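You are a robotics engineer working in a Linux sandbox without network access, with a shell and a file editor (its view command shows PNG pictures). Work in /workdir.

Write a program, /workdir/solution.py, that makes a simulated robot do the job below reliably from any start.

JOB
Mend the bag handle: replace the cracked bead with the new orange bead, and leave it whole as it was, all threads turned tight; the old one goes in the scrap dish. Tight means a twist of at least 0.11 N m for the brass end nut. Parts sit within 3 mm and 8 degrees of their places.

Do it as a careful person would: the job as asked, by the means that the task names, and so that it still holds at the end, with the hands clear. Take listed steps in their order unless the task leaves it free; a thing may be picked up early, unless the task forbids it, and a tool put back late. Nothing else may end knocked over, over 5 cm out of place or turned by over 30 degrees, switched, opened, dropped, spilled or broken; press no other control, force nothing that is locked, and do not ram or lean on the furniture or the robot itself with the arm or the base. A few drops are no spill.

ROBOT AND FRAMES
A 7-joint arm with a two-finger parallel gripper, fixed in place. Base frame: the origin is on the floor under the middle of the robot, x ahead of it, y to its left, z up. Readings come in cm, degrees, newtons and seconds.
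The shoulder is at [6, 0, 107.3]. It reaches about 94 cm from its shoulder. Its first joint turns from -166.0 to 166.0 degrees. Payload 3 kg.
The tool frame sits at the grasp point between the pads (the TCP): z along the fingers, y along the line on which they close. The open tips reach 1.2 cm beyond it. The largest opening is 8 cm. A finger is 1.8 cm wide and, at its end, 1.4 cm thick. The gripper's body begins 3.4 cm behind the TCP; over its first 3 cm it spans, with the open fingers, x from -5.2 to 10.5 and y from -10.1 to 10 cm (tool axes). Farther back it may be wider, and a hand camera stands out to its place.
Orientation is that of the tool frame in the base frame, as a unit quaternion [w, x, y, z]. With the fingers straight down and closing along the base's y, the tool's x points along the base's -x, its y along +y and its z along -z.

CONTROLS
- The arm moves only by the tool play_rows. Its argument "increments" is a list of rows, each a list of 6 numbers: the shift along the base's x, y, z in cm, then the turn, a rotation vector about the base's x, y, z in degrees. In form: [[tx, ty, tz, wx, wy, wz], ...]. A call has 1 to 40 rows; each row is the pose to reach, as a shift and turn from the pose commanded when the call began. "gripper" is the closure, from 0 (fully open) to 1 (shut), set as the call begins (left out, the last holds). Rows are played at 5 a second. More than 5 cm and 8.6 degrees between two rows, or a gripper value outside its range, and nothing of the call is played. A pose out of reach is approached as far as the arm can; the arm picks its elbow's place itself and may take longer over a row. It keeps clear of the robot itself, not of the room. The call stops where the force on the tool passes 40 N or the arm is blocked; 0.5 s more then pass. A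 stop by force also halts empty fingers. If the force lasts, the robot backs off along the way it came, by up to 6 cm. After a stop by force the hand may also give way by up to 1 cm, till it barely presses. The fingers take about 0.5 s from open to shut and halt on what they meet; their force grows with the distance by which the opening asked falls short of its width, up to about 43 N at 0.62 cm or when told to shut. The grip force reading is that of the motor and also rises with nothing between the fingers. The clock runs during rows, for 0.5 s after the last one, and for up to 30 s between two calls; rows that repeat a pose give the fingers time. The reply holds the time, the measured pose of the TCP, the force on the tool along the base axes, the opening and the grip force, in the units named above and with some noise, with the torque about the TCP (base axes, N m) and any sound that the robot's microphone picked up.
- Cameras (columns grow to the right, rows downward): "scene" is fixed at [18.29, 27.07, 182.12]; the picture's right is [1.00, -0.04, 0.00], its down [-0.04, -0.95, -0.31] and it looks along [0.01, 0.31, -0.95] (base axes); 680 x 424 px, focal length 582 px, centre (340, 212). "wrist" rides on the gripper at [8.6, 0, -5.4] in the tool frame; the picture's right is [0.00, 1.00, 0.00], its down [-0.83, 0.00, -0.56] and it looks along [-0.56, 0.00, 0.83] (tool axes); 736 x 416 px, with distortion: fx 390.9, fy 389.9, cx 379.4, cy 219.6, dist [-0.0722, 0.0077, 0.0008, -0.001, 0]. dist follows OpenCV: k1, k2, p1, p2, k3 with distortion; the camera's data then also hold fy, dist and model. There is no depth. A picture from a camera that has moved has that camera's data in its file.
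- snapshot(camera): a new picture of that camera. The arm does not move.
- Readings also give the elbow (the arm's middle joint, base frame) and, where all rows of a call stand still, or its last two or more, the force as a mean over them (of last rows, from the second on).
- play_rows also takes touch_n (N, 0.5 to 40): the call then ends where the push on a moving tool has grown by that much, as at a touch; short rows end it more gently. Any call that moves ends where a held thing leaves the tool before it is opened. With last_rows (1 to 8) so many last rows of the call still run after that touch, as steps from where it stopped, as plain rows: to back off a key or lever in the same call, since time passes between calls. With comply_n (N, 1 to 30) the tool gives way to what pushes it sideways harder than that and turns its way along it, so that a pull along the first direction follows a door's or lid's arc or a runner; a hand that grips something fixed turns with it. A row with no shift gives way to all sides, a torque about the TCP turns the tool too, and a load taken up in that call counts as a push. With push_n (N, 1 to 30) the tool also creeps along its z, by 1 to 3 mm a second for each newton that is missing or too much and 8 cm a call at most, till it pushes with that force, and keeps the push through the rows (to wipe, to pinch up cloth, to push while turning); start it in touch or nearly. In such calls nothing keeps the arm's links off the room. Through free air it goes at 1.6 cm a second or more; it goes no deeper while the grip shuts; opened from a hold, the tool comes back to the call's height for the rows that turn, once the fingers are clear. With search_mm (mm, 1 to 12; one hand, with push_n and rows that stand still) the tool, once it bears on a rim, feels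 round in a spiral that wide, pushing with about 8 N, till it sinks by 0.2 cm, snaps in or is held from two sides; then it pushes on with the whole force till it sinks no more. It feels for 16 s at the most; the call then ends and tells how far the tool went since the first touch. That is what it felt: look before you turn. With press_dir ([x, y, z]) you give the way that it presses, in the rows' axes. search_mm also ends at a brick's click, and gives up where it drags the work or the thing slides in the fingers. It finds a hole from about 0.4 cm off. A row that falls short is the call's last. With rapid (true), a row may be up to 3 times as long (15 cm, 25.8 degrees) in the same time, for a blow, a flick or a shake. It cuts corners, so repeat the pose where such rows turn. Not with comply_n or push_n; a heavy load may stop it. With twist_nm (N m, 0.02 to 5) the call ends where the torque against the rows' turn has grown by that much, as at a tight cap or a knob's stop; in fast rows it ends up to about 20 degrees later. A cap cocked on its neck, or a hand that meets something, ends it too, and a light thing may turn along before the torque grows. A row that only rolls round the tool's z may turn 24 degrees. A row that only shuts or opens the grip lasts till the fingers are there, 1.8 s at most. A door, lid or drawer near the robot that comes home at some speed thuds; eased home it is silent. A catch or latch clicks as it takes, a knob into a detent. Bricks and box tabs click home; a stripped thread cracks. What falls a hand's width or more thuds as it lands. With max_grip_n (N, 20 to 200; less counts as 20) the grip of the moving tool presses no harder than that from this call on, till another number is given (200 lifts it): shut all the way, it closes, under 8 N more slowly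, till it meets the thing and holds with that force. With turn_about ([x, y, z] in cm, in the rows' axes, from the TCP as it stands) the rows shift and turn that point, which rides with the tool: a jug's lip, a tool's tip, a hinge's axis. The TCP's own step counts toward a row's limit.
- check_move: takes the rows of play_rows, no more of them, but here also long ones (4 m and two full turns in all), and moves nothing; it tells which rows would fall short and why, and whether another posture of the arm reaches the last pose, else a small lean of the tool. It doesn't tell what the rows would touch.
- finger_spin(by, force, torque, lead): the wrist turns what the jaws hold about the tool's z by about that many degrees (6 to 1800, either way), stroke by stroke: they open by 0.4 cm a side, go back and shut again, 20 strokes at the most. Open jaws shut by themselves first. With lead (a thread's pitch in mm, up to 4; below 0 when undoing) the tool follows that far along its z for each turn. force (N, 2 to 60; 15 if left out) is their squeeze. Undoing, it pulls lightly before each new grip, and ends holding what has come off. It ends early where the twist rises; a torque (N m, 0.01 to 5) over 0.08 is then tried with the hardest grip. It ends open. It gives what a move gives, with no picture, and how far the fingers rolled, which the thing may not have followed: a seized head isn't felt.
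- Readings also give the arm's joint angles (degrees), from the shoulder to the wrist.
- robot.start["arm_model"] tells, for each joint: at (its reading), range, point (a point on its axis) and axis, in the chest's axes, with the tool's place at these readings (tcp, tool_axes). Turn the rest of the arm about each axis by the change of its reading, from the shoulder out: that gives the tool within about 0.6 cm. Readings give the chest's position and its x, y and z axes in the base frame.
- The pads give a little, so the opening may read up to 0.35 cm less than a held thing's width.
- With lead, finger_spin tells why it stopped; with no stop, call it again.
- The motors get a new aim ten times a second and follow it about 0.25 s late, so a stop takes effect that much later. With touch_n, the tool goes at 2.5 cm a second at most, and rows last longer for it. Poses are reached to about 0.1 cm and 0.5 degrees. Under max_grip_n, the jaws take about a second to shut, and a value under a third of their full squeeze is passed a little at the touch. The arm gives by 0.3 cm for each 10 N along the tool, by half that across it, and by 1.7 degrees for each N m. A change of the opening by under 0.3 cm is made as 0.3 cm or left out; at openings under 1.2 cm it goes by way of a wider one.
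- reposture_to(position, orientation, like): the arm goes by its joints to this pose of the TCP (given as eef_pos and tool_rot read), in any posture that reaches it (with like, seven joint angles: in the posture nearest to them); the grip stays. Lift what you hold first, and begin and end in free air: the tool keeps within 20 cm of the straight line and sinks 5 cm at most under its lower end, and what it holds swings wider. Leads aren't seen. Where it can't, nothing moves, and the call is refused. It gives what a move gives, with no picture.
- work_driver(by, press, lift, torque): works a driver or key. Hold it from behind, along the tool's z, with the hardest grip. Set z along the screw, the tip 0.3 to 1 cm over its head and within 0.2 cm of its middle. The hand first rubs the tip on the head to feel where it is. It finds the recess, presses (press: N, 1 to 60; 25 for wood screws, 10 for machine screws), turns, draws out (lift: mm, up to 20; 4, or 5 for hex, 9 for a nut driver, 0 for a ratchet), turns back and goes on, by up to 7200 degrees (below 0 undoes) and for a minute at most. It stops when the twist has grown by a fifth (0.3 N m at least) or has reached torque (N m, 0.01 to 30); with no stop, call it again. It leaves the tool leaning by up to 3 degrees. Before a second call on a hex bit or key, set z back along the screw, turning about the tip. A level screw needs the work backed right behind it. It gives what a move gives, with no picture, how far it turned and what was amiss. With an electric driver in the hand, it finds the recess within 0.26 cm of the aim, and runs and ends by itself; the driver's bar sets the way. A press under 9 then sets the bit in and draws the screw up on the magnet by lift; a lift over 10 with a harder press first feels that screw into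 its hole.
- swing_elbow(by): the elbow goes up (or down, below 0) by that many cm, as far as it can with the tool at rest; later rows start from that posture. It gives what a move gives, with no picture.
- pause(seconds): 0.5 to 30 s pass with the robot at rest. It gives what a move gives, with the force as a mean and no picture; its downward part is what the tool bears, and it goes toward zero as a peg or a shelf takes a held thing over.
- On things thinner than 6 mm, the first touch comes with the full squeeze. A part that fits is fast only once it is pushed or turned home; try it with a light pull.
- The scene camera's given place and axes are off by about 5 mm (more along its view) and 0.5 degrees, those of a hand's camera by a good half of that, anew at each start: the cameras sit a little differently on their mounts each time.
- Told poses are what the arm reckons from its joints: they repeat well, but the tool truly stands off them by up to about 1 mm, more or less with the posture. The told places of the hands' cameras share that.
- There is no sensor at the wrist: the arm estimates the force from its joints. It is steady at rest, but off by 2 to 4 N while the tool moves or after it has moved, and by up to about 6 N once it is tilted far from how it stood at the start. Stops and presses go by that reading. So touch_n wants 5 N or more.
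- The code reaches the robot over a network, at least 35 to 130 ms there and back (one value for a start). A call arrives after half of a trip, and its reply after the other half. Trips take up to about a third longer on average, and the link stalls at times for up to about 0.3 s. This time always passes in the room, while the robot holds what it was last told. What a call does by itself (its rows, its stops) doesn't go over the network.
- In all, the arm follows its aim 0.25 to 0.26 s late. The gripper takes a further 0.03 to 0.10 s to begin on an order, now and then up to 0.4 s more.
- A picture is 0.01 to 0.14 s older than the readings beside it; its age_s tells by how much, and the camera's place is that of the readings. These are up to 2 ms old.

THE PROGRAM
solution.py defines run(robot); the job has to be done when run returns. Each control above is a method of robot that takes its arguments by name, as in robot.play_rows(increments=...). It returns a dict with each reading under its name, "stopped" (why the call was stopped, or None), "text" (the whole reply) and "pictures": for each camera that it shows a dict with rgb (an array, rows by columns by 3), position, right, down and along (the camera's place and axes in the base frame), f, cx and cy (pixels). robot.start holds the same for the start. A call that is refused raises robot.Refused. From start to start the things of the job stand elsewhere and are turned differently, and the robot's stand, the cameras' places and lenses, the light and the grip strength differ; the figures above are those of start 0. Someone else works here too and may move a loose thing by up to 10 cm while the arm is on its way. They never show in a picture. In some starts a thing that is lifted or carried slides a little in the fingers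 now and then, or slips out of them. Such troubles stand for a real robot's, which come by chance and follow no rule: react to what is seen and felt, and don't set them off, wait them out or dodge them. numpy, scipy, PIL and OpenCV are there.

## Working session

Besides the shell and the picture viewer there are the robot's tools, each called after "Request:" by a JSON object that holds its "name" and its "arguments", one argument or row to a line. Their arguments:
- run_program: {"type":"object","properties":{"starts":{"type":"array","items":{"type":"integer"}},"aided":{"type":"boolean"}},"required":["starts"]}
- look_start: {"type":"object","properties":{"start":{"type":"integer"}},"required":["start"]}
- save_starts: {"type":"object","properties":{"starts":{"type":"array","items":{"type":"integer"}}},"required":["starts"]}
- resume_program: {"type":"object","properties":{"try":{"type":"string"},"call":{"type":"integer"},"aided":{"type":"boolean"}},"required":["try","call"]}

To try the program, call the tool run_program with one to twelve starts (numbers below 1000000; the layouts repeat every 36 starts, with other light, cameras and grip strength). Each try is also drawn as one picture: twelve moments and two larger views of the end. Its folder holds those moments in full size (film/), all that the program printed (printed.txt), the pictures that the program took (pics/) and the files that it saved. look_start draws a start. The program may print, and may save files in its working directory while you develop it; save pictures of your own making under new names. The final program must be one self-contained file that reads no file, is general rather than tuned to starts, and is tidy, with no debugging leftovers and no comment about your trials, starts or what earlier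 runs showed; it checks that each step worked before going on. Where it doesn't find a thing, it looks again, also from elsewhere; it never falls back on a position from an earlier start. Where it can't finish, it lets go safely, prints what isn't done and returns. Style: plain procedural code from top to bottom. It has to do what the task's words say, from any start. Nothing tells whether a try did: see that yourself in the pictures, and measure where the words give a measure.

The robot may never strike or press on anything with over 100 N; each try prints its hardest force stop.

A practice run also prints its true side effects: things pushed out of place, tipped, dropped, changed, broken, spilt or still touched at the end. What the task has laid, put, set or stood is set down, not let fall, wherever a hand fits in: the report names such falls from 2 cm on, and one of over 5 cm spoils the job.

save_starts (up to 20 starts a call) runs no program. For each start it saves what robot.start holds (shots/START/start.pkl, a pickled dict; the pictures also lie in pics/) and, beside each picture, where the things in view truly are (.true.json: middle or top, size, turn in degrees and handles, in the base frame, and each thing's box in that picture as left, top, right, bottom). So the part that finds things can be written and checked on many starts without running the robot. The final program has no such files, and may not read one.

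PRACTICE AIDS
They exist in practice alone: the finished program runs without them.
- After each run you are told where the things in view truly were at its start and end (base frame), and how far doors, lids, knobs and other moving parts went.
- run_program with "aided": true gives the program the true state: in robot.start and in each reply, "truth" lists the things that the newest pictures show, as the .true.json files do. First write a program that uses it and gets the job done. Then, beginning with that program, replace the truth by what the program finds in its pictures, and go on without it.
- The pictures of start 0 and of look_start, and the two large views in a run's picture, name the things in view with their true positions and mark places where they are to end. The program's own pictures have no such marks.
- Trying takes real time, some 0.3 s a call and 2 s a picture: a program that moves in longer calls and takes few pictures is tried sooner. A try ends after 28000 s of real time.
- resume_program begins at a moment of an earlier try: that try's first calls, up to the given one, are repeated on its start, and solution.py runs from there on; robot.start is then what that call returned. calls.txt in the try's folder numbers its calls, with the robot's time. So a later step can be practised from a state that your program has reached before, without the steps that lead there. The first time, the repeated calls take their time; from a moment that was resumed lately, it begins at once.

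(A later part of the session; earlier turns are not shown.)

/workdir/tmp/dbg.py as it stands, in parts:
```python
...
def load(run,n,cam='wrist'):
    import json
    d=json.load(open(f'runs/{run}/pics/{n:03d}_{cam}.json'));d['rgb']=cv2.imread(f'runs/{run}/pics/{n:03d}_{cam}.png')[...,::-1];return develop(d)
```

```bash
cd /workdir; grep -E "PROBE" $(ls -d runs/* | tail -1)/printed.txt
```

```text
PROBE -2.5 0 -5.58 [-0.4, -2.7, 1.6]
PROBE -3.5 0 -4.59 [-0.3, -1.3, 2.0]
PROBE -4.5 0 -4.6 [-0.6, -1.6, 1.1]
PROBE -5.5 0 -6.49 [-0.7, -0.6, 1.2]
PROBE 2.5 0 -5.83 [-0.8, -0.4, 0.2]
PROBE 3.5 0 -8.63 [-0.5, -1.7, 1.6]
PROBE 5 0 -8.03 [-0.8, -1.7, -0.1]
PROBE 7 0 -7.25 [0.5, -1.2, 0.1]
PROBE 9 0 -3.89 [-0.4, -0.6, -0.6]
PROBE 0 8 -3.55 [-0.5, -1.9, 0.6]
PROBE -2.5 8 -5.55 [-0.9, 0.0, 1.1]
PROBE -3.5 8 -9.48 [-1.2, -2.1, 0.6]
PROBE -5 8 -9.46 [0.3, -0.5, 0.1]
PROBE 3 8 -9.46 [0.1, 0.7, 0.9]
PROBE 0 -8 -3.62 [-0.8, -1.3, -0.3]
PROBE -2.5 -8 -5.75 [-1.5, -3.1, 1.4]
PROBE -3.5 -8 -9.47 [-1.0, -1.3, 0.4]
PROBE -5 -8 -9.52 [-0.5, -0.2, -0.3]
PROBE 3 -8 -8.55 [-0.4, 1.3, -0.2]
```

```bash
cd /workdir; ls; ls dev tmp runs; cat dev/p1_head.py
```

```text
dev
pics
runs
shots
solution.py
start0
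tmp
dev:
lib0.py
p1_head.py
t1.py
t2.py
t3.py
t4.py
t5.py
t6.py

runs:
002_start1
004_start0
005_start0
006_start0
007_start0
008_start0
009_start0
014_start0
015_start0

tmp:
a.py
c.png
col.py
crops.py
dbg.py
g0.png
g1.png
g2.png
g3.png
kin.py
m.png
mont.py
reach.py
tc.py
ts.py
w.py
"""Mend the bag handle: swap its cracked bead for the new orange one.

Lengths are in cm and angles in degrees, in the robot's base frame.
"""
import cv2
import numpy as np
from scipy.spatial.transform import Rotation

UP = np.array([0.0, 0.0, 1.0])
SHOULDER = np.array([6.0, 0.0, 107.3])

# The workplace and the parts.
TABLE_Z = 74.0
FLOOR_Z = TABLE_Z + 0.5                  # inside the tray and the dish
TRAY = {"size": (18.0, 13.0), "top": TABLE_Z + 1.1, "colour": "grey"}
DISH = {"size": (10.6, 8.6), "top": TABLE_Z + 2.6, "colour": "red"}
BEAD_R, BEAD_H, FACE_R, HOLE_R = 1.25, 2.2, 0.875, 0.27
NUT_R, NUT_BODY_H, NUT_H = 1.05, 1.3, 3.3
STACK = ["cream", "green", "cracked", "green", "cream"]
STACK_Z = TABLE_Z + 4.3 + BEAD_H * np.arange(5)
NUT_Z = STACK_Z[-1] + BEAD_H / 2         # the nut's underside when it is tight
ROD_TOP = NUT_Z + 0.9

# Colours as (log red/green, log green/blue) less the table's: middle, spread.
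COLOURS = {
    "wood": ((0.0, 0.0), (0.08, 0.13)),
    "grey": ((-0.21, -0.34), (0.09, 0.11)),
    "red": ((0.65, -0.22), (0.28, 0.22)),
    "green": ((-0.75, -0.2), (0.36, 0.25)),
    "cream": ((-0.16, -0.16), (0.1, 0.12)),
    "orange": ((0.32, 0.9), (0.25, 0.45)),
    "cracked": ((0.18, 0.3), (0.17, 0.28)),
    "nut": ((0.03, 0.6), (0.17, 0.42)),
}


# ---------------------------------------------------------------- geometry

def turn(vector):
    """The rotation matrix of a rotation vector in degrees."""
    return Rotation.from_rotvec(vector, degrees=True).as_matrix()


def heading(angle):
    return np.array([np.cos(np.radians(angle)), np.sin(np.radians(angle)), 0.0])


def bearing(place):
    """The direction from the shoulder to a place."""
    return np.degrees(np.arctan2(place[1] - SHOULDER[1], place[0] - SHOULDER[0]))


def at_height(place, z):
    return np.array([place[0], place[1], z], float)


def apart(a, b):
    return np.hypot(a[0] - b[0], a[1] - b[1])


def rings(profile, count=72):
    """Points on a turned body, from (radius, height) pairs."""
    a = np.linspace(0, 2 * np.pi, count, endpoint=False)
    return np.vstack([np.c_[r * np.cos(a), r * np.sin(a), np.full(count, h)] for r, h in profile])


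def grid(middle, reach, step):
    """A square of places on the table, indexed by y and then x."""
    ticks = np.arange(-round(reach / step), round(reach / step) + 1) * step
    x, y = np.meshgrid(middle[0] + ticks, middle[1] + ticks)
    return np.dstack([x, y, np.full_like(x, TABLE_Z)])


# ---------------------------------------------------------------- pictures

def table_tone(tone):
    """The table's tone in a picture: of the common wood-like colours, the richest."""
    sample = tone[::3, ::3].reshape(-1, 3)
    counts, red, green = np.histogram2d(*sample[:, :2].T, [np.arange(-0.1, 0.6, 0.02),
                                                          np.arange(-0.1, 0.9, 0.02)])
    counts = cv2.GaussianBlur(counts, (0, 0), 1)
    common = (counts == cv2.dilate(counts, np.ones((5, 5)))) & (counts > len(sample) / 600)
    peaks = [(red[i] + 0.01, green[j] + 0.01) for i, j in zip(*np.nonzero(common))]
    peaks = [(a, b) for a, b in peaks if 0.12 < a < 0.42 and 0.24 < b < 0.62]
    if not peaks:
        return np.array([0.26, 0.39, 5.0])
    near = (np.abs(sample[:, :2] - max(peaks, key=sum)) < (0.05, 0.08)).all(axis=1)
    return np.median(sample[near], axis=0)


def develop(raw):
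    """Add to a picture its camera as a matrix and its colours relative to the table."""
    rgb = np.asarray(raw["rgb"], np.float32)
    log = np.log(cv2.GaussianBlur(rgb, (0, 0), 0.8) + 8)
    tone = np.dstack([log[..., 0] - log[..., 1], log[..., 1] - log[..., 2], log[..., 1]])
    return {"rgb": rgb, "tone": (tone - table_tone(tone)).astype(np.float32),
            "place": np.array(raw["position"], float),
            "axes": np.array([raw["right"], raw["down"], raw["along"]], float),
            "focal": np.array([raw["f"], raw.get("fy", raw["f"])]),
            "centre": np.array([raw["cx"], raw["cy"]]),
            "dist": np.array(raw.get("dist", np.zeros(5)), float),
            "hidden": np.zeros(rgb.shape[:2], np.float32)}


def project(pic, points):
    """The pixels of points; those far outside the view land outside the picture."""
    c = (points - pic["place"]) @ pic["axes"].T
    depth = np.maximum(c[..., 2], 0.1)
    x, y = np.clip(c[..., 0] / depth, -1.5, 1.5), np.clip(c[..., 1] / depth, -1.5, 1.5)
    k1, k2, p1, p2, k3 = pic["dist"]
    r2 = x * x + y * y
    bulge = 1 + r2 * (k1 + r2 * (k2 + r2 * k3))
    u = x * bulge + 2 * p1 * x * y + p2 * (r2 + 2 * x * x)
    v = y * bulge + 2 * p2 * x * y + p1 * (r2 + 2 * y * y)
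    return np.stack([u, v], axis=-1) * pic["focal"] + pic["centre"]


def read(image, pixels, outside=0.0):
    """An image's values at a table of pixels."""
    return cv2.remap(image, pixels.astype(np.float32), None, cv2.INTER_LINEAR,
                     borderMode=cv2.BORDER_CONSTANT, borderValue=(outside,) * 3)


def likeness(pic, colour):
    """How well each pixel has a colour, from 0 to 1."""
    middle, spread = COLOURS[colour]
    off = (pic["tone"][..., :2] - np.float32(middle)) / np.float32(spread)
    return (1 - pic["hidden"]) / (1 + (off ** 2).sum(axis=2) ** 2)


# ---------------------------------------------------------------- finding things roughly

def spot_handle(pic, middle, reach):
    """Where the beads' colours stand one above the other: (place, score)."""
    places = grid(middle, reach, min(0.3, reach / 30))
    toward = (pic["place"] - places) * (1, 1, 0)
    toward /= np.linalg.norm(toward, axis=2, keepdims=True) + 1e-6
    across = np.cross(toward, UP)
    maps = {colour: likeness(pic, colour) for colour in set(STACK)}

    def seen(colour, z, shift):
        return read(maps[colour], project(pic, places + shift + UP * (z - TABLE_Z)))

    score = sum(np.sqrt(seen(colour, z, 1.1 * toward)) for colour, z in zip(STACK, STACK_Z))
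    score += sum(seen("green", TABLE_Z + 2.5, 1.3 * (toward + side * across)) for side in (-1, 1))
    for side in (-1, 1):
        score -= sum(seen("green", z, 2.2 * side * across) for z in STACK_Z[[2, 4]])
    wood = read(likeness(pic, "wood"), project(pic, places))
    size = int(14 / (places[0, 1, 0] - places[0, 0, 0]))
    score = score / 7 * np.minimum(1, 3 * cv2.blur(wood, (size, size)))
    best = np.unravel_index(score.argmax(), score.shape)
    return places[best], score[best]


def match_box(pic, box, middle, reach, step, angles):
    """The best place and turn for a tray or dish among those given: (place, turn, score)."""
    half = np.array(box["size"]) / 2
    margin = np.hypot(*half) + 2
    places = grid(middle, reach + margin, step)
    low, high = project(pic, places), project(pic, places + UP * (box["top"] - TABLE_Z))
    like = likeness(pic, box["colour"])
    inside = np.minimum(read(like, low), read(like, high))
    wood = likeness(pic, "wood")
    around = np.maximum(read(wood, low), read(wood, high))
    offsets = grid((0, 0), margin, step)
    far = np.linalg.norm(places[..., :2] - middle[:2], axis=2) > reach
    best = (middle, 0.0, -np.inf)
    for angle in angles:
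        out = (np.abs(offsets @ turn(UP * angle))[..., :2] - half).max(axis=2)
        body = np.clip(0.5 - out / step, 0, 1).astype(np.float32)
        ring = np.clip(0.5 - (out - 1.5) / step, 0, 1).astype(np.float32) - body
        rim = body - np.clip(0.5 - (out + 1.5) / step, 0, 1).astype(np.float32)
        kernel = (rim / rim.sum() + body / body.sum()) / 2 - ring / ring.sum()
        score = cv2.filter2D(inside - around, -1, kernel, borderType=cv2.BORDER_CONSTANT) / 2
        score[far] = -1
        peak = np.unravel_index(score.argmax(), score.shape)
        if score[peak] > best[2]:
            best = (places[peak], angle, score[peak])
    return best


def spot_box(pic, box, middle, reach):
    """Find the tray or the dish: (place, turn, score)."""
    place, angle, _ = match_box(pic, box, middle, reach, 0.6, range(0, 180, 10))
    return match_box(pic, box, place, 1.5, 0.2, angle + np.arange(-8, 9, 2))


# ---------------------------------------------------------------- measuring outlines

NORMALS = rings([(1.0, 0.0)], 60)[:, :2]
BEAD_BODY = rings([(BEAD_R - (BEAD_R - FACE_R) * t ** 2, t * BEAD_H / 2)
                   for t in np.linspace(-1, 1, 17)])
BEAD = [(rings([(HOLE_R, BEAD_H / 2)]), "rim"), (rings([(FACE_R, BEAD_H / 2)]), "rim"),
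        (BEAD_BODY, "solid")]
NUT_BODY = rings([(NUT_R, 0.0), (NUT_R, NUT_BODY_H - 0.2), (NUT_R - 0.2, NUT_BODY_H)])
NUT_TAB = rings([(0.8, NUT_BODY_H), (0.8, NUT_H - 0.8), (0.55, NUT_H - 0.2), (0.1, NUT_H)])
NUT = [(NUT_TAB, "cover"), (NUT_BODY, "solid")]


def remounted(pic, mount):
    """The picture with its camera shifted (cm) and turned (degrees) in its own axes."""
    return dict(pic, place=pic["place"] + mount[:3] @ pic["axes"],
                axes=turn(mount[3:]) @ pic["axes"])


def find_edges(pic, pixels, normals, reach):
    """How far along their normals the edges near these pixels lie, and how sharp they are."""
    steps = np.arange(-reach - 1.5, reach + 1.75, 0.5)
    line = pixels[:, None] + steps[:, None] * normals[:, None]
    along = normals[:, None, ::-1] * (1, -1)
    colour = sum(read(pic["rgb"], line + k * along) for k in (-1, 0, 1)) / 3
    slope = np.linalg.norm(colour[:, 4:] - colour[:, :-4], axis=2)
    steps = steps[2:-2]
    peak = (slope[:, 1:-1] >= slope[:, :-2]) & (slope[:, 1:-1] > slope[:, 2:])
    merit = np.sqrt(slope[:, 1:-1]) * peak * np.exp(-0.5 * (steps[1:-1] / reach) ** 2)
    rows, best = np.arange(len(pixels)), merit.argmax(axis=1) + 1
    before, here, after = (slope[rows, best + k] for k in (-1, 0, 1))
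    fine = 0.25 * (after - before) / np.maximum(2 * here - before - after, 1e-3)
    return steps[best] + np.clip(fine, -0.5, 0.5), here * (merit.max(axis=1) > 0)


def trace(views, reach):
    """Match the visible parts of convex outlines with edges.

    A view is a picture and its outlines, front to back. Gives for each outline the
    points matched and their normals, and for all of them the offsets and weights.
    """
    matched, offsets, weights = [], [], []
    for pic, outlines in views:
        covers = []
        for points, kind in outlines:
            pixels = project(pic, points)
            extent = pixels @ NORMALS.T
            index, support = extent.argmax(axis=0), extent.max(axis=0)
            pixels = pixels[index]
            keep = read(pic["hidden"], pixels[None], 1.0)[0] < 0.5
            keep &= ((pixels > 5) & (pixels < np.array(pic["hidden"].shape[::-1]) - 6)).all(axis=1)
            for cover in covers:
                keep &= (pixels @ NORMALS.T - cover).max(axis=1) > 2
            if kind != "rim":
                covers.append(support)
            keep &= kind != "cover"
            matched.append((index[keep], NORMALS[keep]))
            if keep.any():
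                offset, sharp = find_edges(pic, pixels[keep], NORMALS[keep], reach)
                shared = np.bincount(index[keep])[index[keep]]
                offsets.append(offset)
                weights.append(sharp ** 2 / (sharp ** 2 + 15 ** 2) / shared)
    return matched, np.concatenate(offsets + [[0.0]]), np.concatenate(weights + [[0.0]])


def along_normals(views, matched):
    outlines = [(pic, points) for pic, shapes in views for points, _ in shapes]
    return np.concatenate([(project(pic, points[index]) * normals).sum(axis=1)
                           for (pic, points), (index, normals) in zip(outlines, matched)] + [[0.0]])


def fit(model, start, spread, reaches=(6, 4, 3, 2, 2), prior=None):
    """Adjust a model's numbers till its outlines lie on edges: (numbers, share that does)."""
    x, spread = np.array(start, float), np.array(spread, float)
    prior = x.copy() if prior is None else prior
    for reach in reaches:
        views = model(x)
        matched, offsets, weights = trace(views, reach)
        here = along_normals(views, matched)
        slopes = np.column_stack([along_normals(model(x + 0.01 * step), matched) - here
                                  for step in np.diag(spread)]) / 0.01
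        move = np.zeros(len(x))
        for _ in range(8):
            miss = offsets - slopes @ move
            robust = weights / (1 + (miss / (0.35 * reach)) ** 2) ** 2
            pull = slopes.T * robust
            move = np.linalg.solve(pull @ slopes + np.eye(len(x)),
                                   pull @ offsets + (prior - x) / spread)
        x += move * spread
    return x, (weights * (np.abs(miss) < 1)).sum() / max(len(miss), 30)


def posed(shape, place, axes):
    return [(points @ axes.T + place, kind) for points, kind in shape]


def stack_shape(place, count, nut):
    """The outlines of the lowest beads of the handle, and of its nut."""
    shape = [(points + at_height(place, NUT_Z), "cover") for points, _ in NUT if nut]
    shape += [(BEAD_BODY + at_height(place, z), "solid") for z in STACK_Z[:count][::-1]]
    return [(points + UP * (place[2] - TABLE_Z), kind) for points, kind in shape]
```

```bash
cd /workdir; cat dev/lib0.py; cat tmp/dbg.py; cat tmp/tc.py; cat tmp/kin.py; cat tmp/mont.py tmp/crops.py; nproc
```

```text
import numpy as np, cv2, pickle
from scipy.spatial.transform import Rotation as Rot, Slerp
np.set_printoptions(precision=2,suppress=True,linewidth=200)
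S={}
def frame(az,tilt):
    a,t=np.radians([az,tilt]);u=np.array([np.cos(a),np.sin(a),0]);up=np.array([0,0,1.])
    x=np.cos(t)*u+np.sin(t)*up;z=np.sin(t)*u-np.cos(t)*up
    return np.column_stack([x,np.cross(z,x),z])
def quat(R):
    q=Rot.from_matrix(R).as_quat();return [float(q[3]),*map(float,q[:3])]
def rot(r):
    w,x,y,z=r['tool_rot'];return Rot.from_quat([x,y,z,w]).as_matrix()
def show(tag,r):
    print(tag,'t',r['time_s'],'p',r['eef_pos'],'F',r['wrist_force'],'T',r['wrist_torque'],'gap',r['finger_gap'],r['gripper_force'],'q',r['joint angles'],'stop',r['stopped'],list(r['pictures']))
def init(robot):
    S['r']=robot.start;S['p']=np.array(robot.start['eef_pos']);S['R']=rot(robot.start);S['n']=0
def sync(r):
    S['r']=r;S['p']=np.array(r['eef_pos']);S['R']=rot(r)
def go(robot,p,R=None,step=3.,astep=7.,hold=1,tag='go',**kw):
    R=S['R'] if R is None else R;p=np.array(p,float)
    d=p-S['p'];w=np.degrees(Rot.from_matrix(R@S['R'].T).as_rotvec())
    n=int(max(1,np.ceil(np.linalg.norm(d)/step),np.ceil(np.linalg.norm(w)/astep)))
    n=min(n,38)
    rows=[list(np.r_[d,w]*min(1,(i+1)/n)) for i in range(n+hold)]
    r=robot.play_rows(increments=rows,**kw)
    sync(r)
    if r['stopped']: print(extra(r))
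    show(tag,r);print('    err',(S['p']-p)*10,'mm',np.degrees(Rot.from_matrix(S['R']@R.T).as_rotvec()));return r
def extra(r):
    skip=('time_s','eef_pos','tool_rot','wrist_','finger_gap','gripper_force','joint angles','elbow:','chest')
    return ' | '.join(l for l in r['text'].split('\n') if not l.startswith(skip))
def grip(robot,g,n=4,**kw):
    r=robot.play_rows(increments=[[0]*6]*n,gripper=g,**kw);sync(r);show('grip',r);print('   ',extra(r));return r
def spin(robot,**kw):
    r=robot.finger_spin(**kw);sync(r);show('spin',r);print('   ',extra(r));return r
def tr(r,*names):
    print('   TRUTH',[(t['name'],t.get('centre'),t['yaw'],t.get('tilt')) for t in r.get('truth',[]) if any(n in t['name'] for n in names)])
def post(robot,p,R,like=None):
    kw={'like':like} if like is not None else {}
    r=robot.reposture_to(position=list(map(float,p)),orientation=quat(R),**kw);sync(r);show('post',r);return r
def snap(robot,cam='wrist',name=None):
    r=robot.snapshot(camera=cam);pic=r['pictures'][cam]
    S['n']+=1
    pickle.dump(r,open(f"s{S['n']:03d}_{name or cam}.pkl",'wb'))
    tr(r,*S.get('watch',('nut','rod')))
    return pic
def truth(r,name):
    return [np.array(t.get('centre',t.get('top'))) for t in r['truth'] if t['name']==name]
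import sys;sys.path.insert(0,'dev')
from p1_head import *
def draw(pic,outlines,k=3,half=70,mid=None,label=''):
    px=np.vstack([project(pic,p) for p,_ in outlines]);c=((px.min(0)+px.max(0))/2 if mid is None else np.array(mid))
    M=np.float32([[k,0,(half-c[0])*k],[0,k,(half-c[1])*k]])
    im=cv2.warpAffine(np.ascontiguousarray(pic['rgb'][...,::-1]).astype(np.uint8),M,(int(2*half*k),)*2,flags=cv2.INTER_CUBIC)
    for p,kind in outlines:
        q=project(pic,p);q=q[(q@NORMALS.T).argmax(0)]
        for u in q[::2]: cv2.circle(im,tuple(int(v) for v in np.round((u-c+half)*k*16)),12,(255,0,255) if kind!='cover' else (255,255,0),-1,cv2.LINE_AA,4)
    cv2.putText(im,label,(3,14),0,.45,(0,255,255),1);return im
def sheet(L,cols,name='tmp/c.png'):
    while len(L)%cols:L.append(np.zeros_like(L[0]))
    cv2.imwrite(name,np.vstack([np.hstack(L[i:i+cols]) for i in range(0,len(L),cols)]))
def load(run,n,cam='wrist'):
    import json
    d=json.load(open(f'runs/{run}/pics/{n:03d}_{cam}.json'));d['rgb']=cv2.imread(f'runs/{run}/pics/{n:03d}_{cam}.png')[...,::-1];return develop(d)
import sys,pickle,time;sys.path.insert(0,'tmp')
from dbg import *
np.set_printoptions(precision=3,suppress=True,linewidth=200)
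pics=[load('004_start0',n) for n in (4,6,8,15,18)]+[load('005_start0',n) for n in (4,12)]
def body(R,F,Hh,e): return rings([(R-(R-F)*abs(t)**e,t*Hh/2) for t in np.linspace(-1,1,17)])
def model(x):
    P=x[:3];R,F,Hh,e,nr,nh,nc,n0=x[9:]
    nb=rings([(nr,n0),(nr,nh),(nr-nc,nh+nc)]);tab=rings([(0.8,1.6),(0.8,2.5),(.55,3.1),(.1,3.3)])
    z=P[2]-74
    sh=[(tab+at_height(P,88.2+z),'cover'),(nb+at_height(P,88.2+z),'solid')]+[(body(R,F,2.2,e)+at_height(P,82.7+z+Hh*k),'solid') for k in (2,1,0,-1,-2)]
    return [(remounted(p,x[3:9]),sh) for p in pics]
x0=np.r_[40.314,65.031,73.968,0.1,0.104,-0.046,-0.282,0.15,0.079,1.25,.875,2.2,2,1.03,1.35,.2,0]
x,q=fit(model,x0,[1,1,.2,.3,.3,.3,.4,.4,.4,.05,.05,.01,.3,.05,.2,.1,.05],(4,3,3,2,2,2));print(x,q);M=x[3:9]
L=[draw(p,s[:3],k=3,half=60) for p,s in model(x)][1:];L=[L[i] for i in (0,3,4,5)]
# beads on the tray, known height
pb=[load('004_start0',n) for n in (21,24)]+[load('008_start0',n) for n in (103,105,107)]
def m2(x):
    R,F,e,hr=x[4:]
    sh=[(rings([(hr,1.1)]),'rim'),(rings([(F,1.1)]),'rim'),(body(R,F,2.2,e),'solid')]
    return [(remounted(p,M),posed(sh,at_height(x[:2] if i<2 else x[2:4],75.57),np.eye(3))) for i,p in enumerate(pb)]
y,q=fit(m2,[7.9,58.5,8.2,58.1,1.25,.875,2,.27],[.3]*4+[.05,.05,.3,.03],(8,6,4,3,2,2));print(y,q)
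L+=[draw(p,s,k=3,half=60) for p,s in m2(y)][1:]
sheet(L,4)
import pickle,numpy as np
from scipy.spatial.transform import Rotation as Rot
def fk(m,q):
    R=np.eye(3);t=np.zeros(3);pts=[];axs=[]
    for i in range(7):
        p=R@np.array(m['point'][i])+t;a=R@np.array(m['axis'][i]);a/=np.linalg.norm(a)
        pts.append(p);axs.append(a)
        D=Rot.from_rotvec(a*np.radians(q[i]-m['at'][i])).as_matrix()
        R=D@R;t=D@(t-p)+p
    return R@np.array(m['tcp'])+t,R@np.array(m['tool_axes']).T,np.array(pts),np.array(axs)
if __name__=='__main__':
    for s in (0,1,5):
        d=pickle.load(open(f'shots/{s}/start.pkl','rb'));m=d['arm_model']
        p,R,P,A=fk(m,[0]*7);np.set_printoptions(precision=2,suppress=True);print(p,R,P,A,m['range'],sep='\n')
import sys,cv2,numpy as np
out,cols,scale=sys.argv[1],int(sys.argv[2]),float(sys.argv[3])
ims=[cv2.imread(f) for f in sys.argv[4:]]
h=max(i.shape[0] for i in ims);w=max(i.shape[1] for i in ims)
L=[]
for f,i in zip(sys.argv[4:],ims):
    c=np.zeros((h,w,3),np.uint8);c[:i.shape[0],:i.shape[1]]=i
    c=cv2.resize(c,None,fx=scale,fy=scale,interpolation=cv2.INTER_AREA if scale<1 else cv2.INTER_CUBIC)
    cv2.putText(c,f.split('/')[-1][:-4],(4,14),0,0.45,(0,255,255),1);L.append(c)
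while len(L)%cols:L.append(np.zeros_like(L[0]))
cv2.imwrite(out,np.vstack([np.hstack(L[i:i+cols]) for i in range(0,len(L),cols)]))
import sys,cv2,numpy as np
# crops.py RUN cols k x y w h names...
run,cols,k,x,y,w,h=sys.argv[1],int(sys.argv[2]),float(sys.argv[3]),*map(int,sys.argv[4:8])
L=[]
for n in sys.argv[8:]:
    im=cv2.imread(f'runs/{run}/pics/{int(n):03d}_wrist.png')[y:y+h,x:x+w]
    im=cv2.resize(im,None,fx=k,fy=k,interpolation=cv2.INTER_CUBIC);cv2.putText(im,n,(4,14),0,0.5,(0,255,255),1);L.append(im)
while len(L)%cols:L.append(np.zeros_like(L[0]))
cv2.imwrite('tmp/c.png',np.vstack([np.hstack(L[i:i+cols]) for i in range(0,len(L),cols)]))
2
```

View /workdir/start0/pics/000_scene.png

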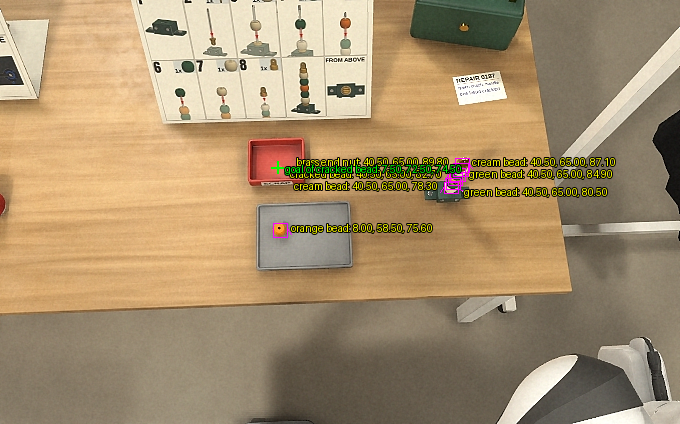

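View /workdir/start0/pics/000_wrist.png

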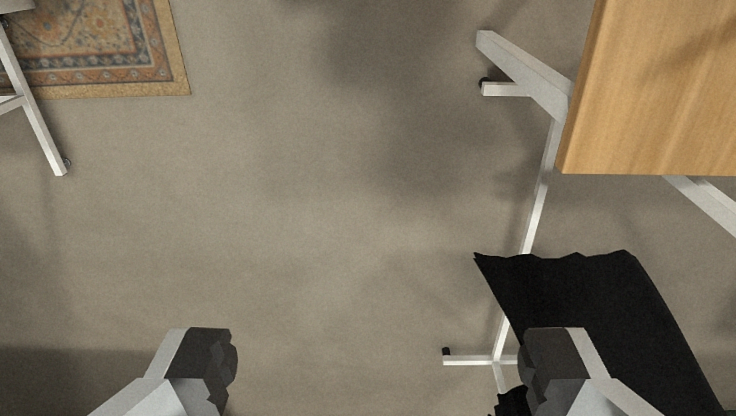

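```bash
cd /workdir; R=runs; python3 tmp/mont.py tmp/m.png 3 0.7 $R/004_start0/pics/004_wrist.png $R/004_start0/pics/015_wrist.png $R/004_start0/pics/021_wrist.png $R/005_start0/pics/012_wrist.png $R/007_start0/pics/030_wrist.png $R/007_start0/pics/037_wrist.png $R/008_start0/pics/047_wrist.png $R/008_start0/pics/097_wrist.png $R/008_start0/pics/099_wrist.png $R/008_start0/pics/107_wrist.png $R/008_start0/pics/111_wrist.png $R/008_start0/pics/116_wrist.png; cat shots/0/pics/000_scene.true.json | head -c 3000; ls runs/008_start0; cat runs/008_start0/calls.txt | head -30
```

```text
{"time_s": 0.0, "things": [{"name": "cream bead", "centre": [40.5, 65.0, 78.3], "size": [2.5, 2.5, 2.2], "yaw": 0.0, "tilt": 0, "foot_top_z": [77.2, 79.4], "box": [444, 182, 458, 193]}, {"name": "green bead", "centre": [40.5, 65.0, 80.5], "size": [2.5, 2.5, 2.2], "yaw": 0.0, "tilt": 0, "foot_top_z": [79.4, 81.6], "box": [446, 178, 460, 189]}, {"name": "orange bead", "centre": [8.0, 58.5, 75.6], "size": [2.5, 2.5, 2.2], "yaw": 0.0, "tilt": 0, "foot_top_z": [74.5, 76.7], "box": [273, 223, 287, 237]}, {"name": "green bead", "centre": [40.5, 65.0, 84.9], "size": [2.5, 2.5, 2.2], "yaw": 0.0, "tilt": 0, "foot_top_z": [83.8, 86.0], "box": [450, 168, 465, 181]}, {"name": "cream bead", "centre": [40.5, 65.0, 87.1], "size": [2.5, 2.5, 2.2], "yaw": 0.0, "tilt": 0, "foot_top_z": [86.0, 88.2], "box": [453, 163, 468, 176]}, {"name": "brass end nut", "centre": [40.5, 65.0, 89.8], "size": [2.1, 2.1, 3.3], "yaw": 0.0, "tilt": 0, "foot_top_z": [88.2, 91.5], "box": [455, 158, 469, 172]}, {"name": "cracked bead", "centre": [40.5, 65.0, 82.7], "size": [2.5, 2.5, 2.2], "yaw": 0.0, "tilt": 0, "foot_top_z": [81.6, 83.8], "box": [448, 173, 462, 185]}, {"name": "scrap dish", "top": [7.5, 72.5, 74.5], "size": [9.6, 7.6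], "yaw": 0.0}]}calls.txt
film
film.png
pics
printed.txt
s001_wrist.pkl
s002_wrist.pkl
s003_wrist.pkl
s004_wrist.pkl
s005_wrist.pkl
s006_wrist.pkl
s007_wrist.pkl
s008_wrist.pkl
s009_wrist.pkl
s010_wrist.pkl
s011_wrist.pkl
s012_wrist.pkl
s013_wrist.pkl
s014_wrist.pkl
s015_wrist.pkl
s016_wrist.pkl
s017_wrist.pkl
s018_wrist.pkl
s019_wrist.pkl
s020_wrist.pkl
s021_wrist.pkl
s022_wrist.pkl
s023_wrist.pkl
s024_wrist.pkl
s025_wrist.pkl
s026_wrist.pkl
s027_wrist.pkl
solution.py
1 3.9 s play_rows
2 5.1 s play_rows
3 5.2 s snapshot
4 6.3 s play_rows
5 8.0 s play_rows
6 9.0 s play_rows
7 10.9 s play_rows
8 11.9 s play_rows
9 12.9 s play_rows
10 12.9 s snapshot
11 16.4 s play_rows
12 16.5 s snapshot
13 47.3 s finger_spin
14 47.4 s snapshot
15 118.0 s finger_spin
16 186.9 s finger_spin
17 187.1 s snapshot
18 189.1 s play_rows
19 189.2 s snapshot
20 191.2 s play_rows
21 192.6 s swing_elbow
22 196.4 s play_rows
23 198.6 s play_rows
24 200.1 s play_rows
25 201.7 s play_rows
26 203.9 s play_rows
27 206.3 s play_rows
28 207.5 s play_rows
29 207.6 s snapshot
30 210.4 s play_rows
```

View /workdir/tmp/m.png

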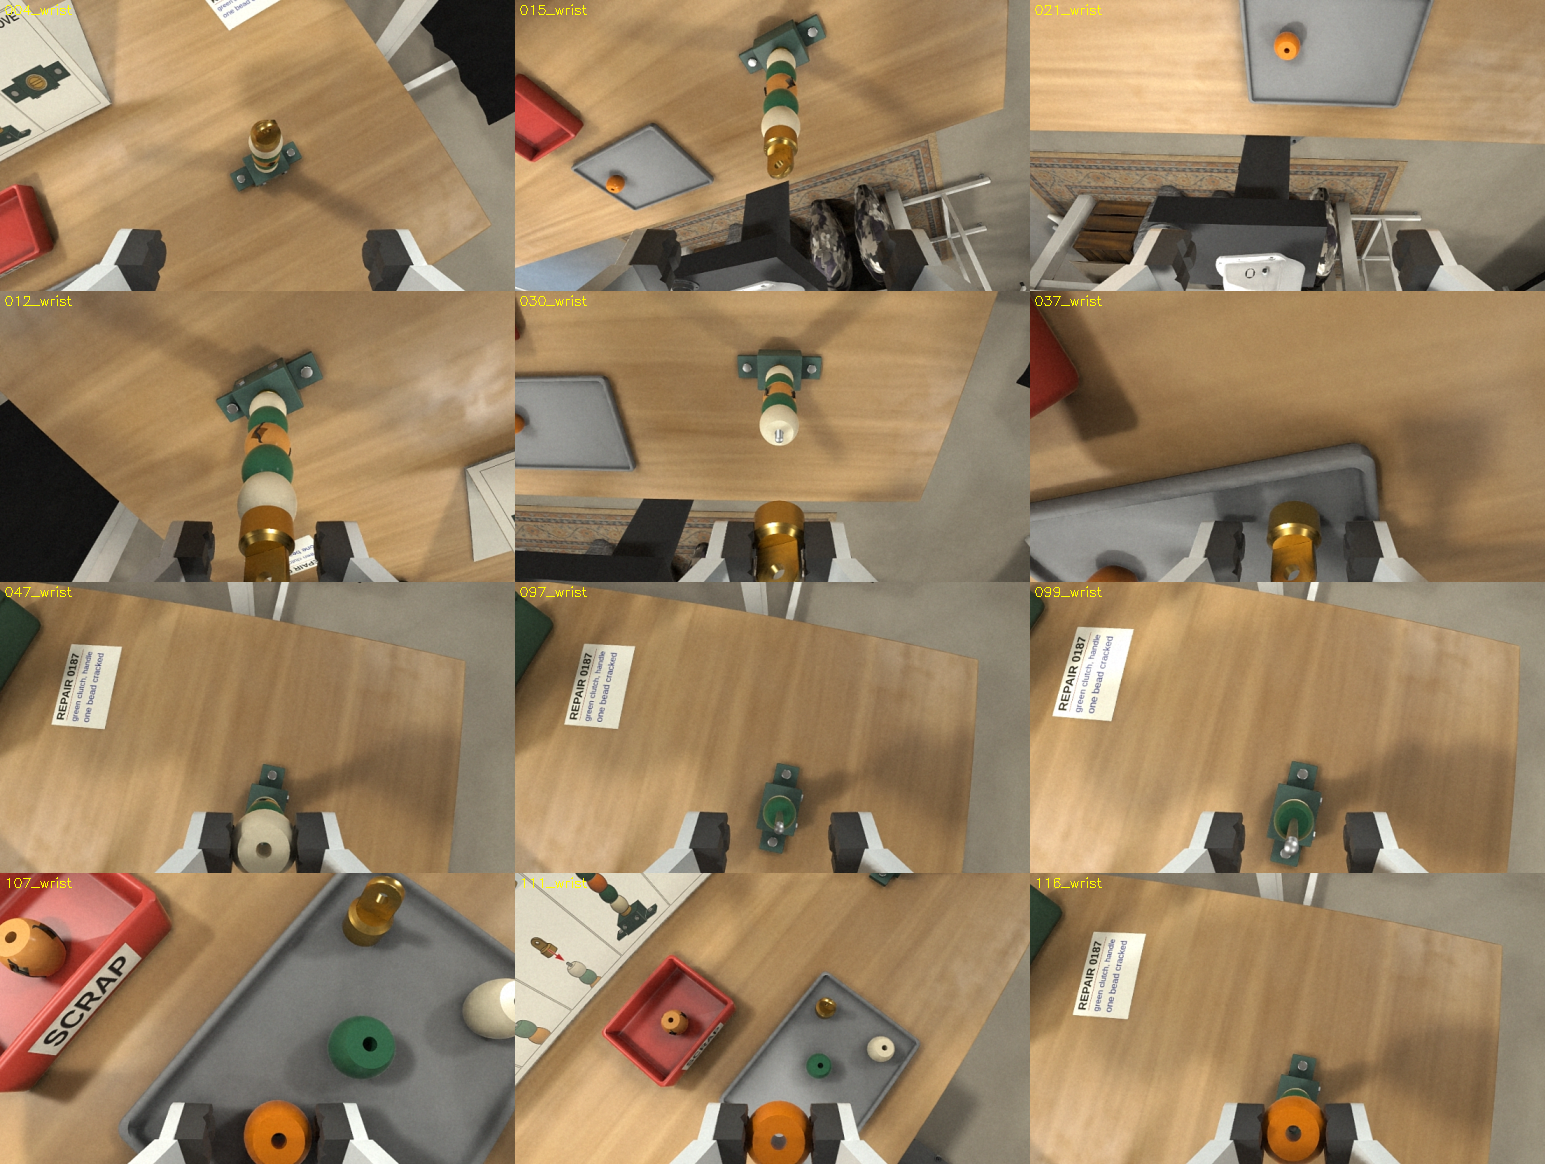

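```bash
cd /workdir; cat tmp/ts.py; grep -n "spin\|off its\|rolled" runs/008_start0/printed.txt | cut -c1-420 | head -20; python3 - <<'E'
import pickle
d=pickle.load(open('shots/0/start.pkl','rb'));print(d.keys());print(d['arm_model']['range']);print({k:v for k,v in d['pictures']['wrist'].items() if k!='rgb'})
E
cat dev/t5.py | head -80
```

```text
import sys,json,pickle,time;sys.path.insert(0,'dev')
from p1_head import *
np.set_printoptions(precision=1,suppress=True,linewidth=200)
rows=[]
for s in range(108):
    d=pickle.load(open(f'shots/{s}/start.pkl','rb'));pic=develop(d['pictures']['scene'])
    T={}
    for k in (s%36,s%36+36,s%36+72): T.update({t['name']:t for t in json.load(open(f'shots/{k}/pics/000_scene.true.json'))['things']})
    H=np.array(T['brass end nut']['centre']);y=T['brass end nut']['yaw'];tr=H+turn(UP*y)@[-28,-7.5,0];D=np.array(T['scrap dish'].get('centre',T['scrap dish'].get('top')))
    t0=time.time();h,sh=spot_handle(pic,SHOULDER,90);t1=time.time()
    a=spot_box(pic,TRAY,H,55);b=spot_box(pic,DISH,H,55)
    rows.append((s,apart(h,H),sh,apart(a[0],tr),(a[1]-y+90)%180-90,a[2],apart(b[0],D),(b[1]-T['scrap dish']['yaw']+90)%180-90,b[2],t1-t0,time.time()-t1))
    r=rows[-1]
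    if r[1]>2.5 or r[2]<.55 or r[3]>2.5 or r[5]<.55 or r[6]>2.5 or r[8]<.5: print('%d H %.1f %.2f | tray %.1f %.0f %.2f | dish %.1f %.0f %.2f | t %.1f %.1f'%r)
np.set_printoptions(precision=2);print(np.percentile(np.array(rows),[5,50,95],axis=0))
dict_keys(['stopped', 'text', 'time_s', 'eef_pos', 'tool_rot', 'wrist_force', 'wrist_torque', 'finger_gap', 'gripper_force', 'joint angles', 'elbow', 'chest position', 'chest axes', 'pictures', 'arm_model'])
[[-164.0, 164.0], [-99.0, 99.0], [-164.0, 164.0], [6.0, 174.0], [-164.0, 164.0], [-33.0, 179.0], [-209.0, 119.0]]
{'position': array([ 39.41,  22.01, 117.38]), 'right': array([-3.0e-04,  1.0e+00, -1.5e-03]), 'down': array([0.8274, 0.0011, 0.5616]), 'along': array([ 0.5616, -0.0011, -0.8275]), 'f': 390.9, 'cx': 379.4, 'cy': 219.6, 'fy': 389.9, 'dist': array([-0.0722,  0.0077,  0.0008, -0.001 ,  0.    ]), 'model': 'radial', 'age_s': 0.034}
def run(robot):
    init(robot);S['watch']=('orange',)
    R=frame(12,45);p0=np.array([40.2,64.95,91.3])
    for dx,dy in ((0,0),(0.1,0),(-0.1,0),(0,0.1),(0,-0.1),(0.2,0),(-0.2,0),(0,0.2),(0,-0.2),(0.3,0),(0,0.3)):
        print('OFFSET',dx,dy)
        p=p0+[dx,dy,0]
        go(robot,p,R,step=0.6);
        go(robot,p-[0,0,3],R,step=0.2,touch_n=5);snap(robot)
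        go(robot,S['p']*[1,1,0]+[0,0,91.3],R,step=0.6)
```

```bash
cd /workdir; python3 - <<'E'
import cv2,numpy as np
L=[]
for s in range(36):
    im=cv2.imread(f'shots/{s}/pics/000_scene.png');im=cv2.resize(im,(320,200),interpolation=cv2.INTER_AREA);cv2.putText(im,str(s),(4,16),0,.6,(0,255,255),2);L.append(im)
cv2.imwrite('tmp/m.png',np.vstack([np.hstack(L[i:i+6]) for i in range(0,36,6)]))
E
```

```text
(no output)
```

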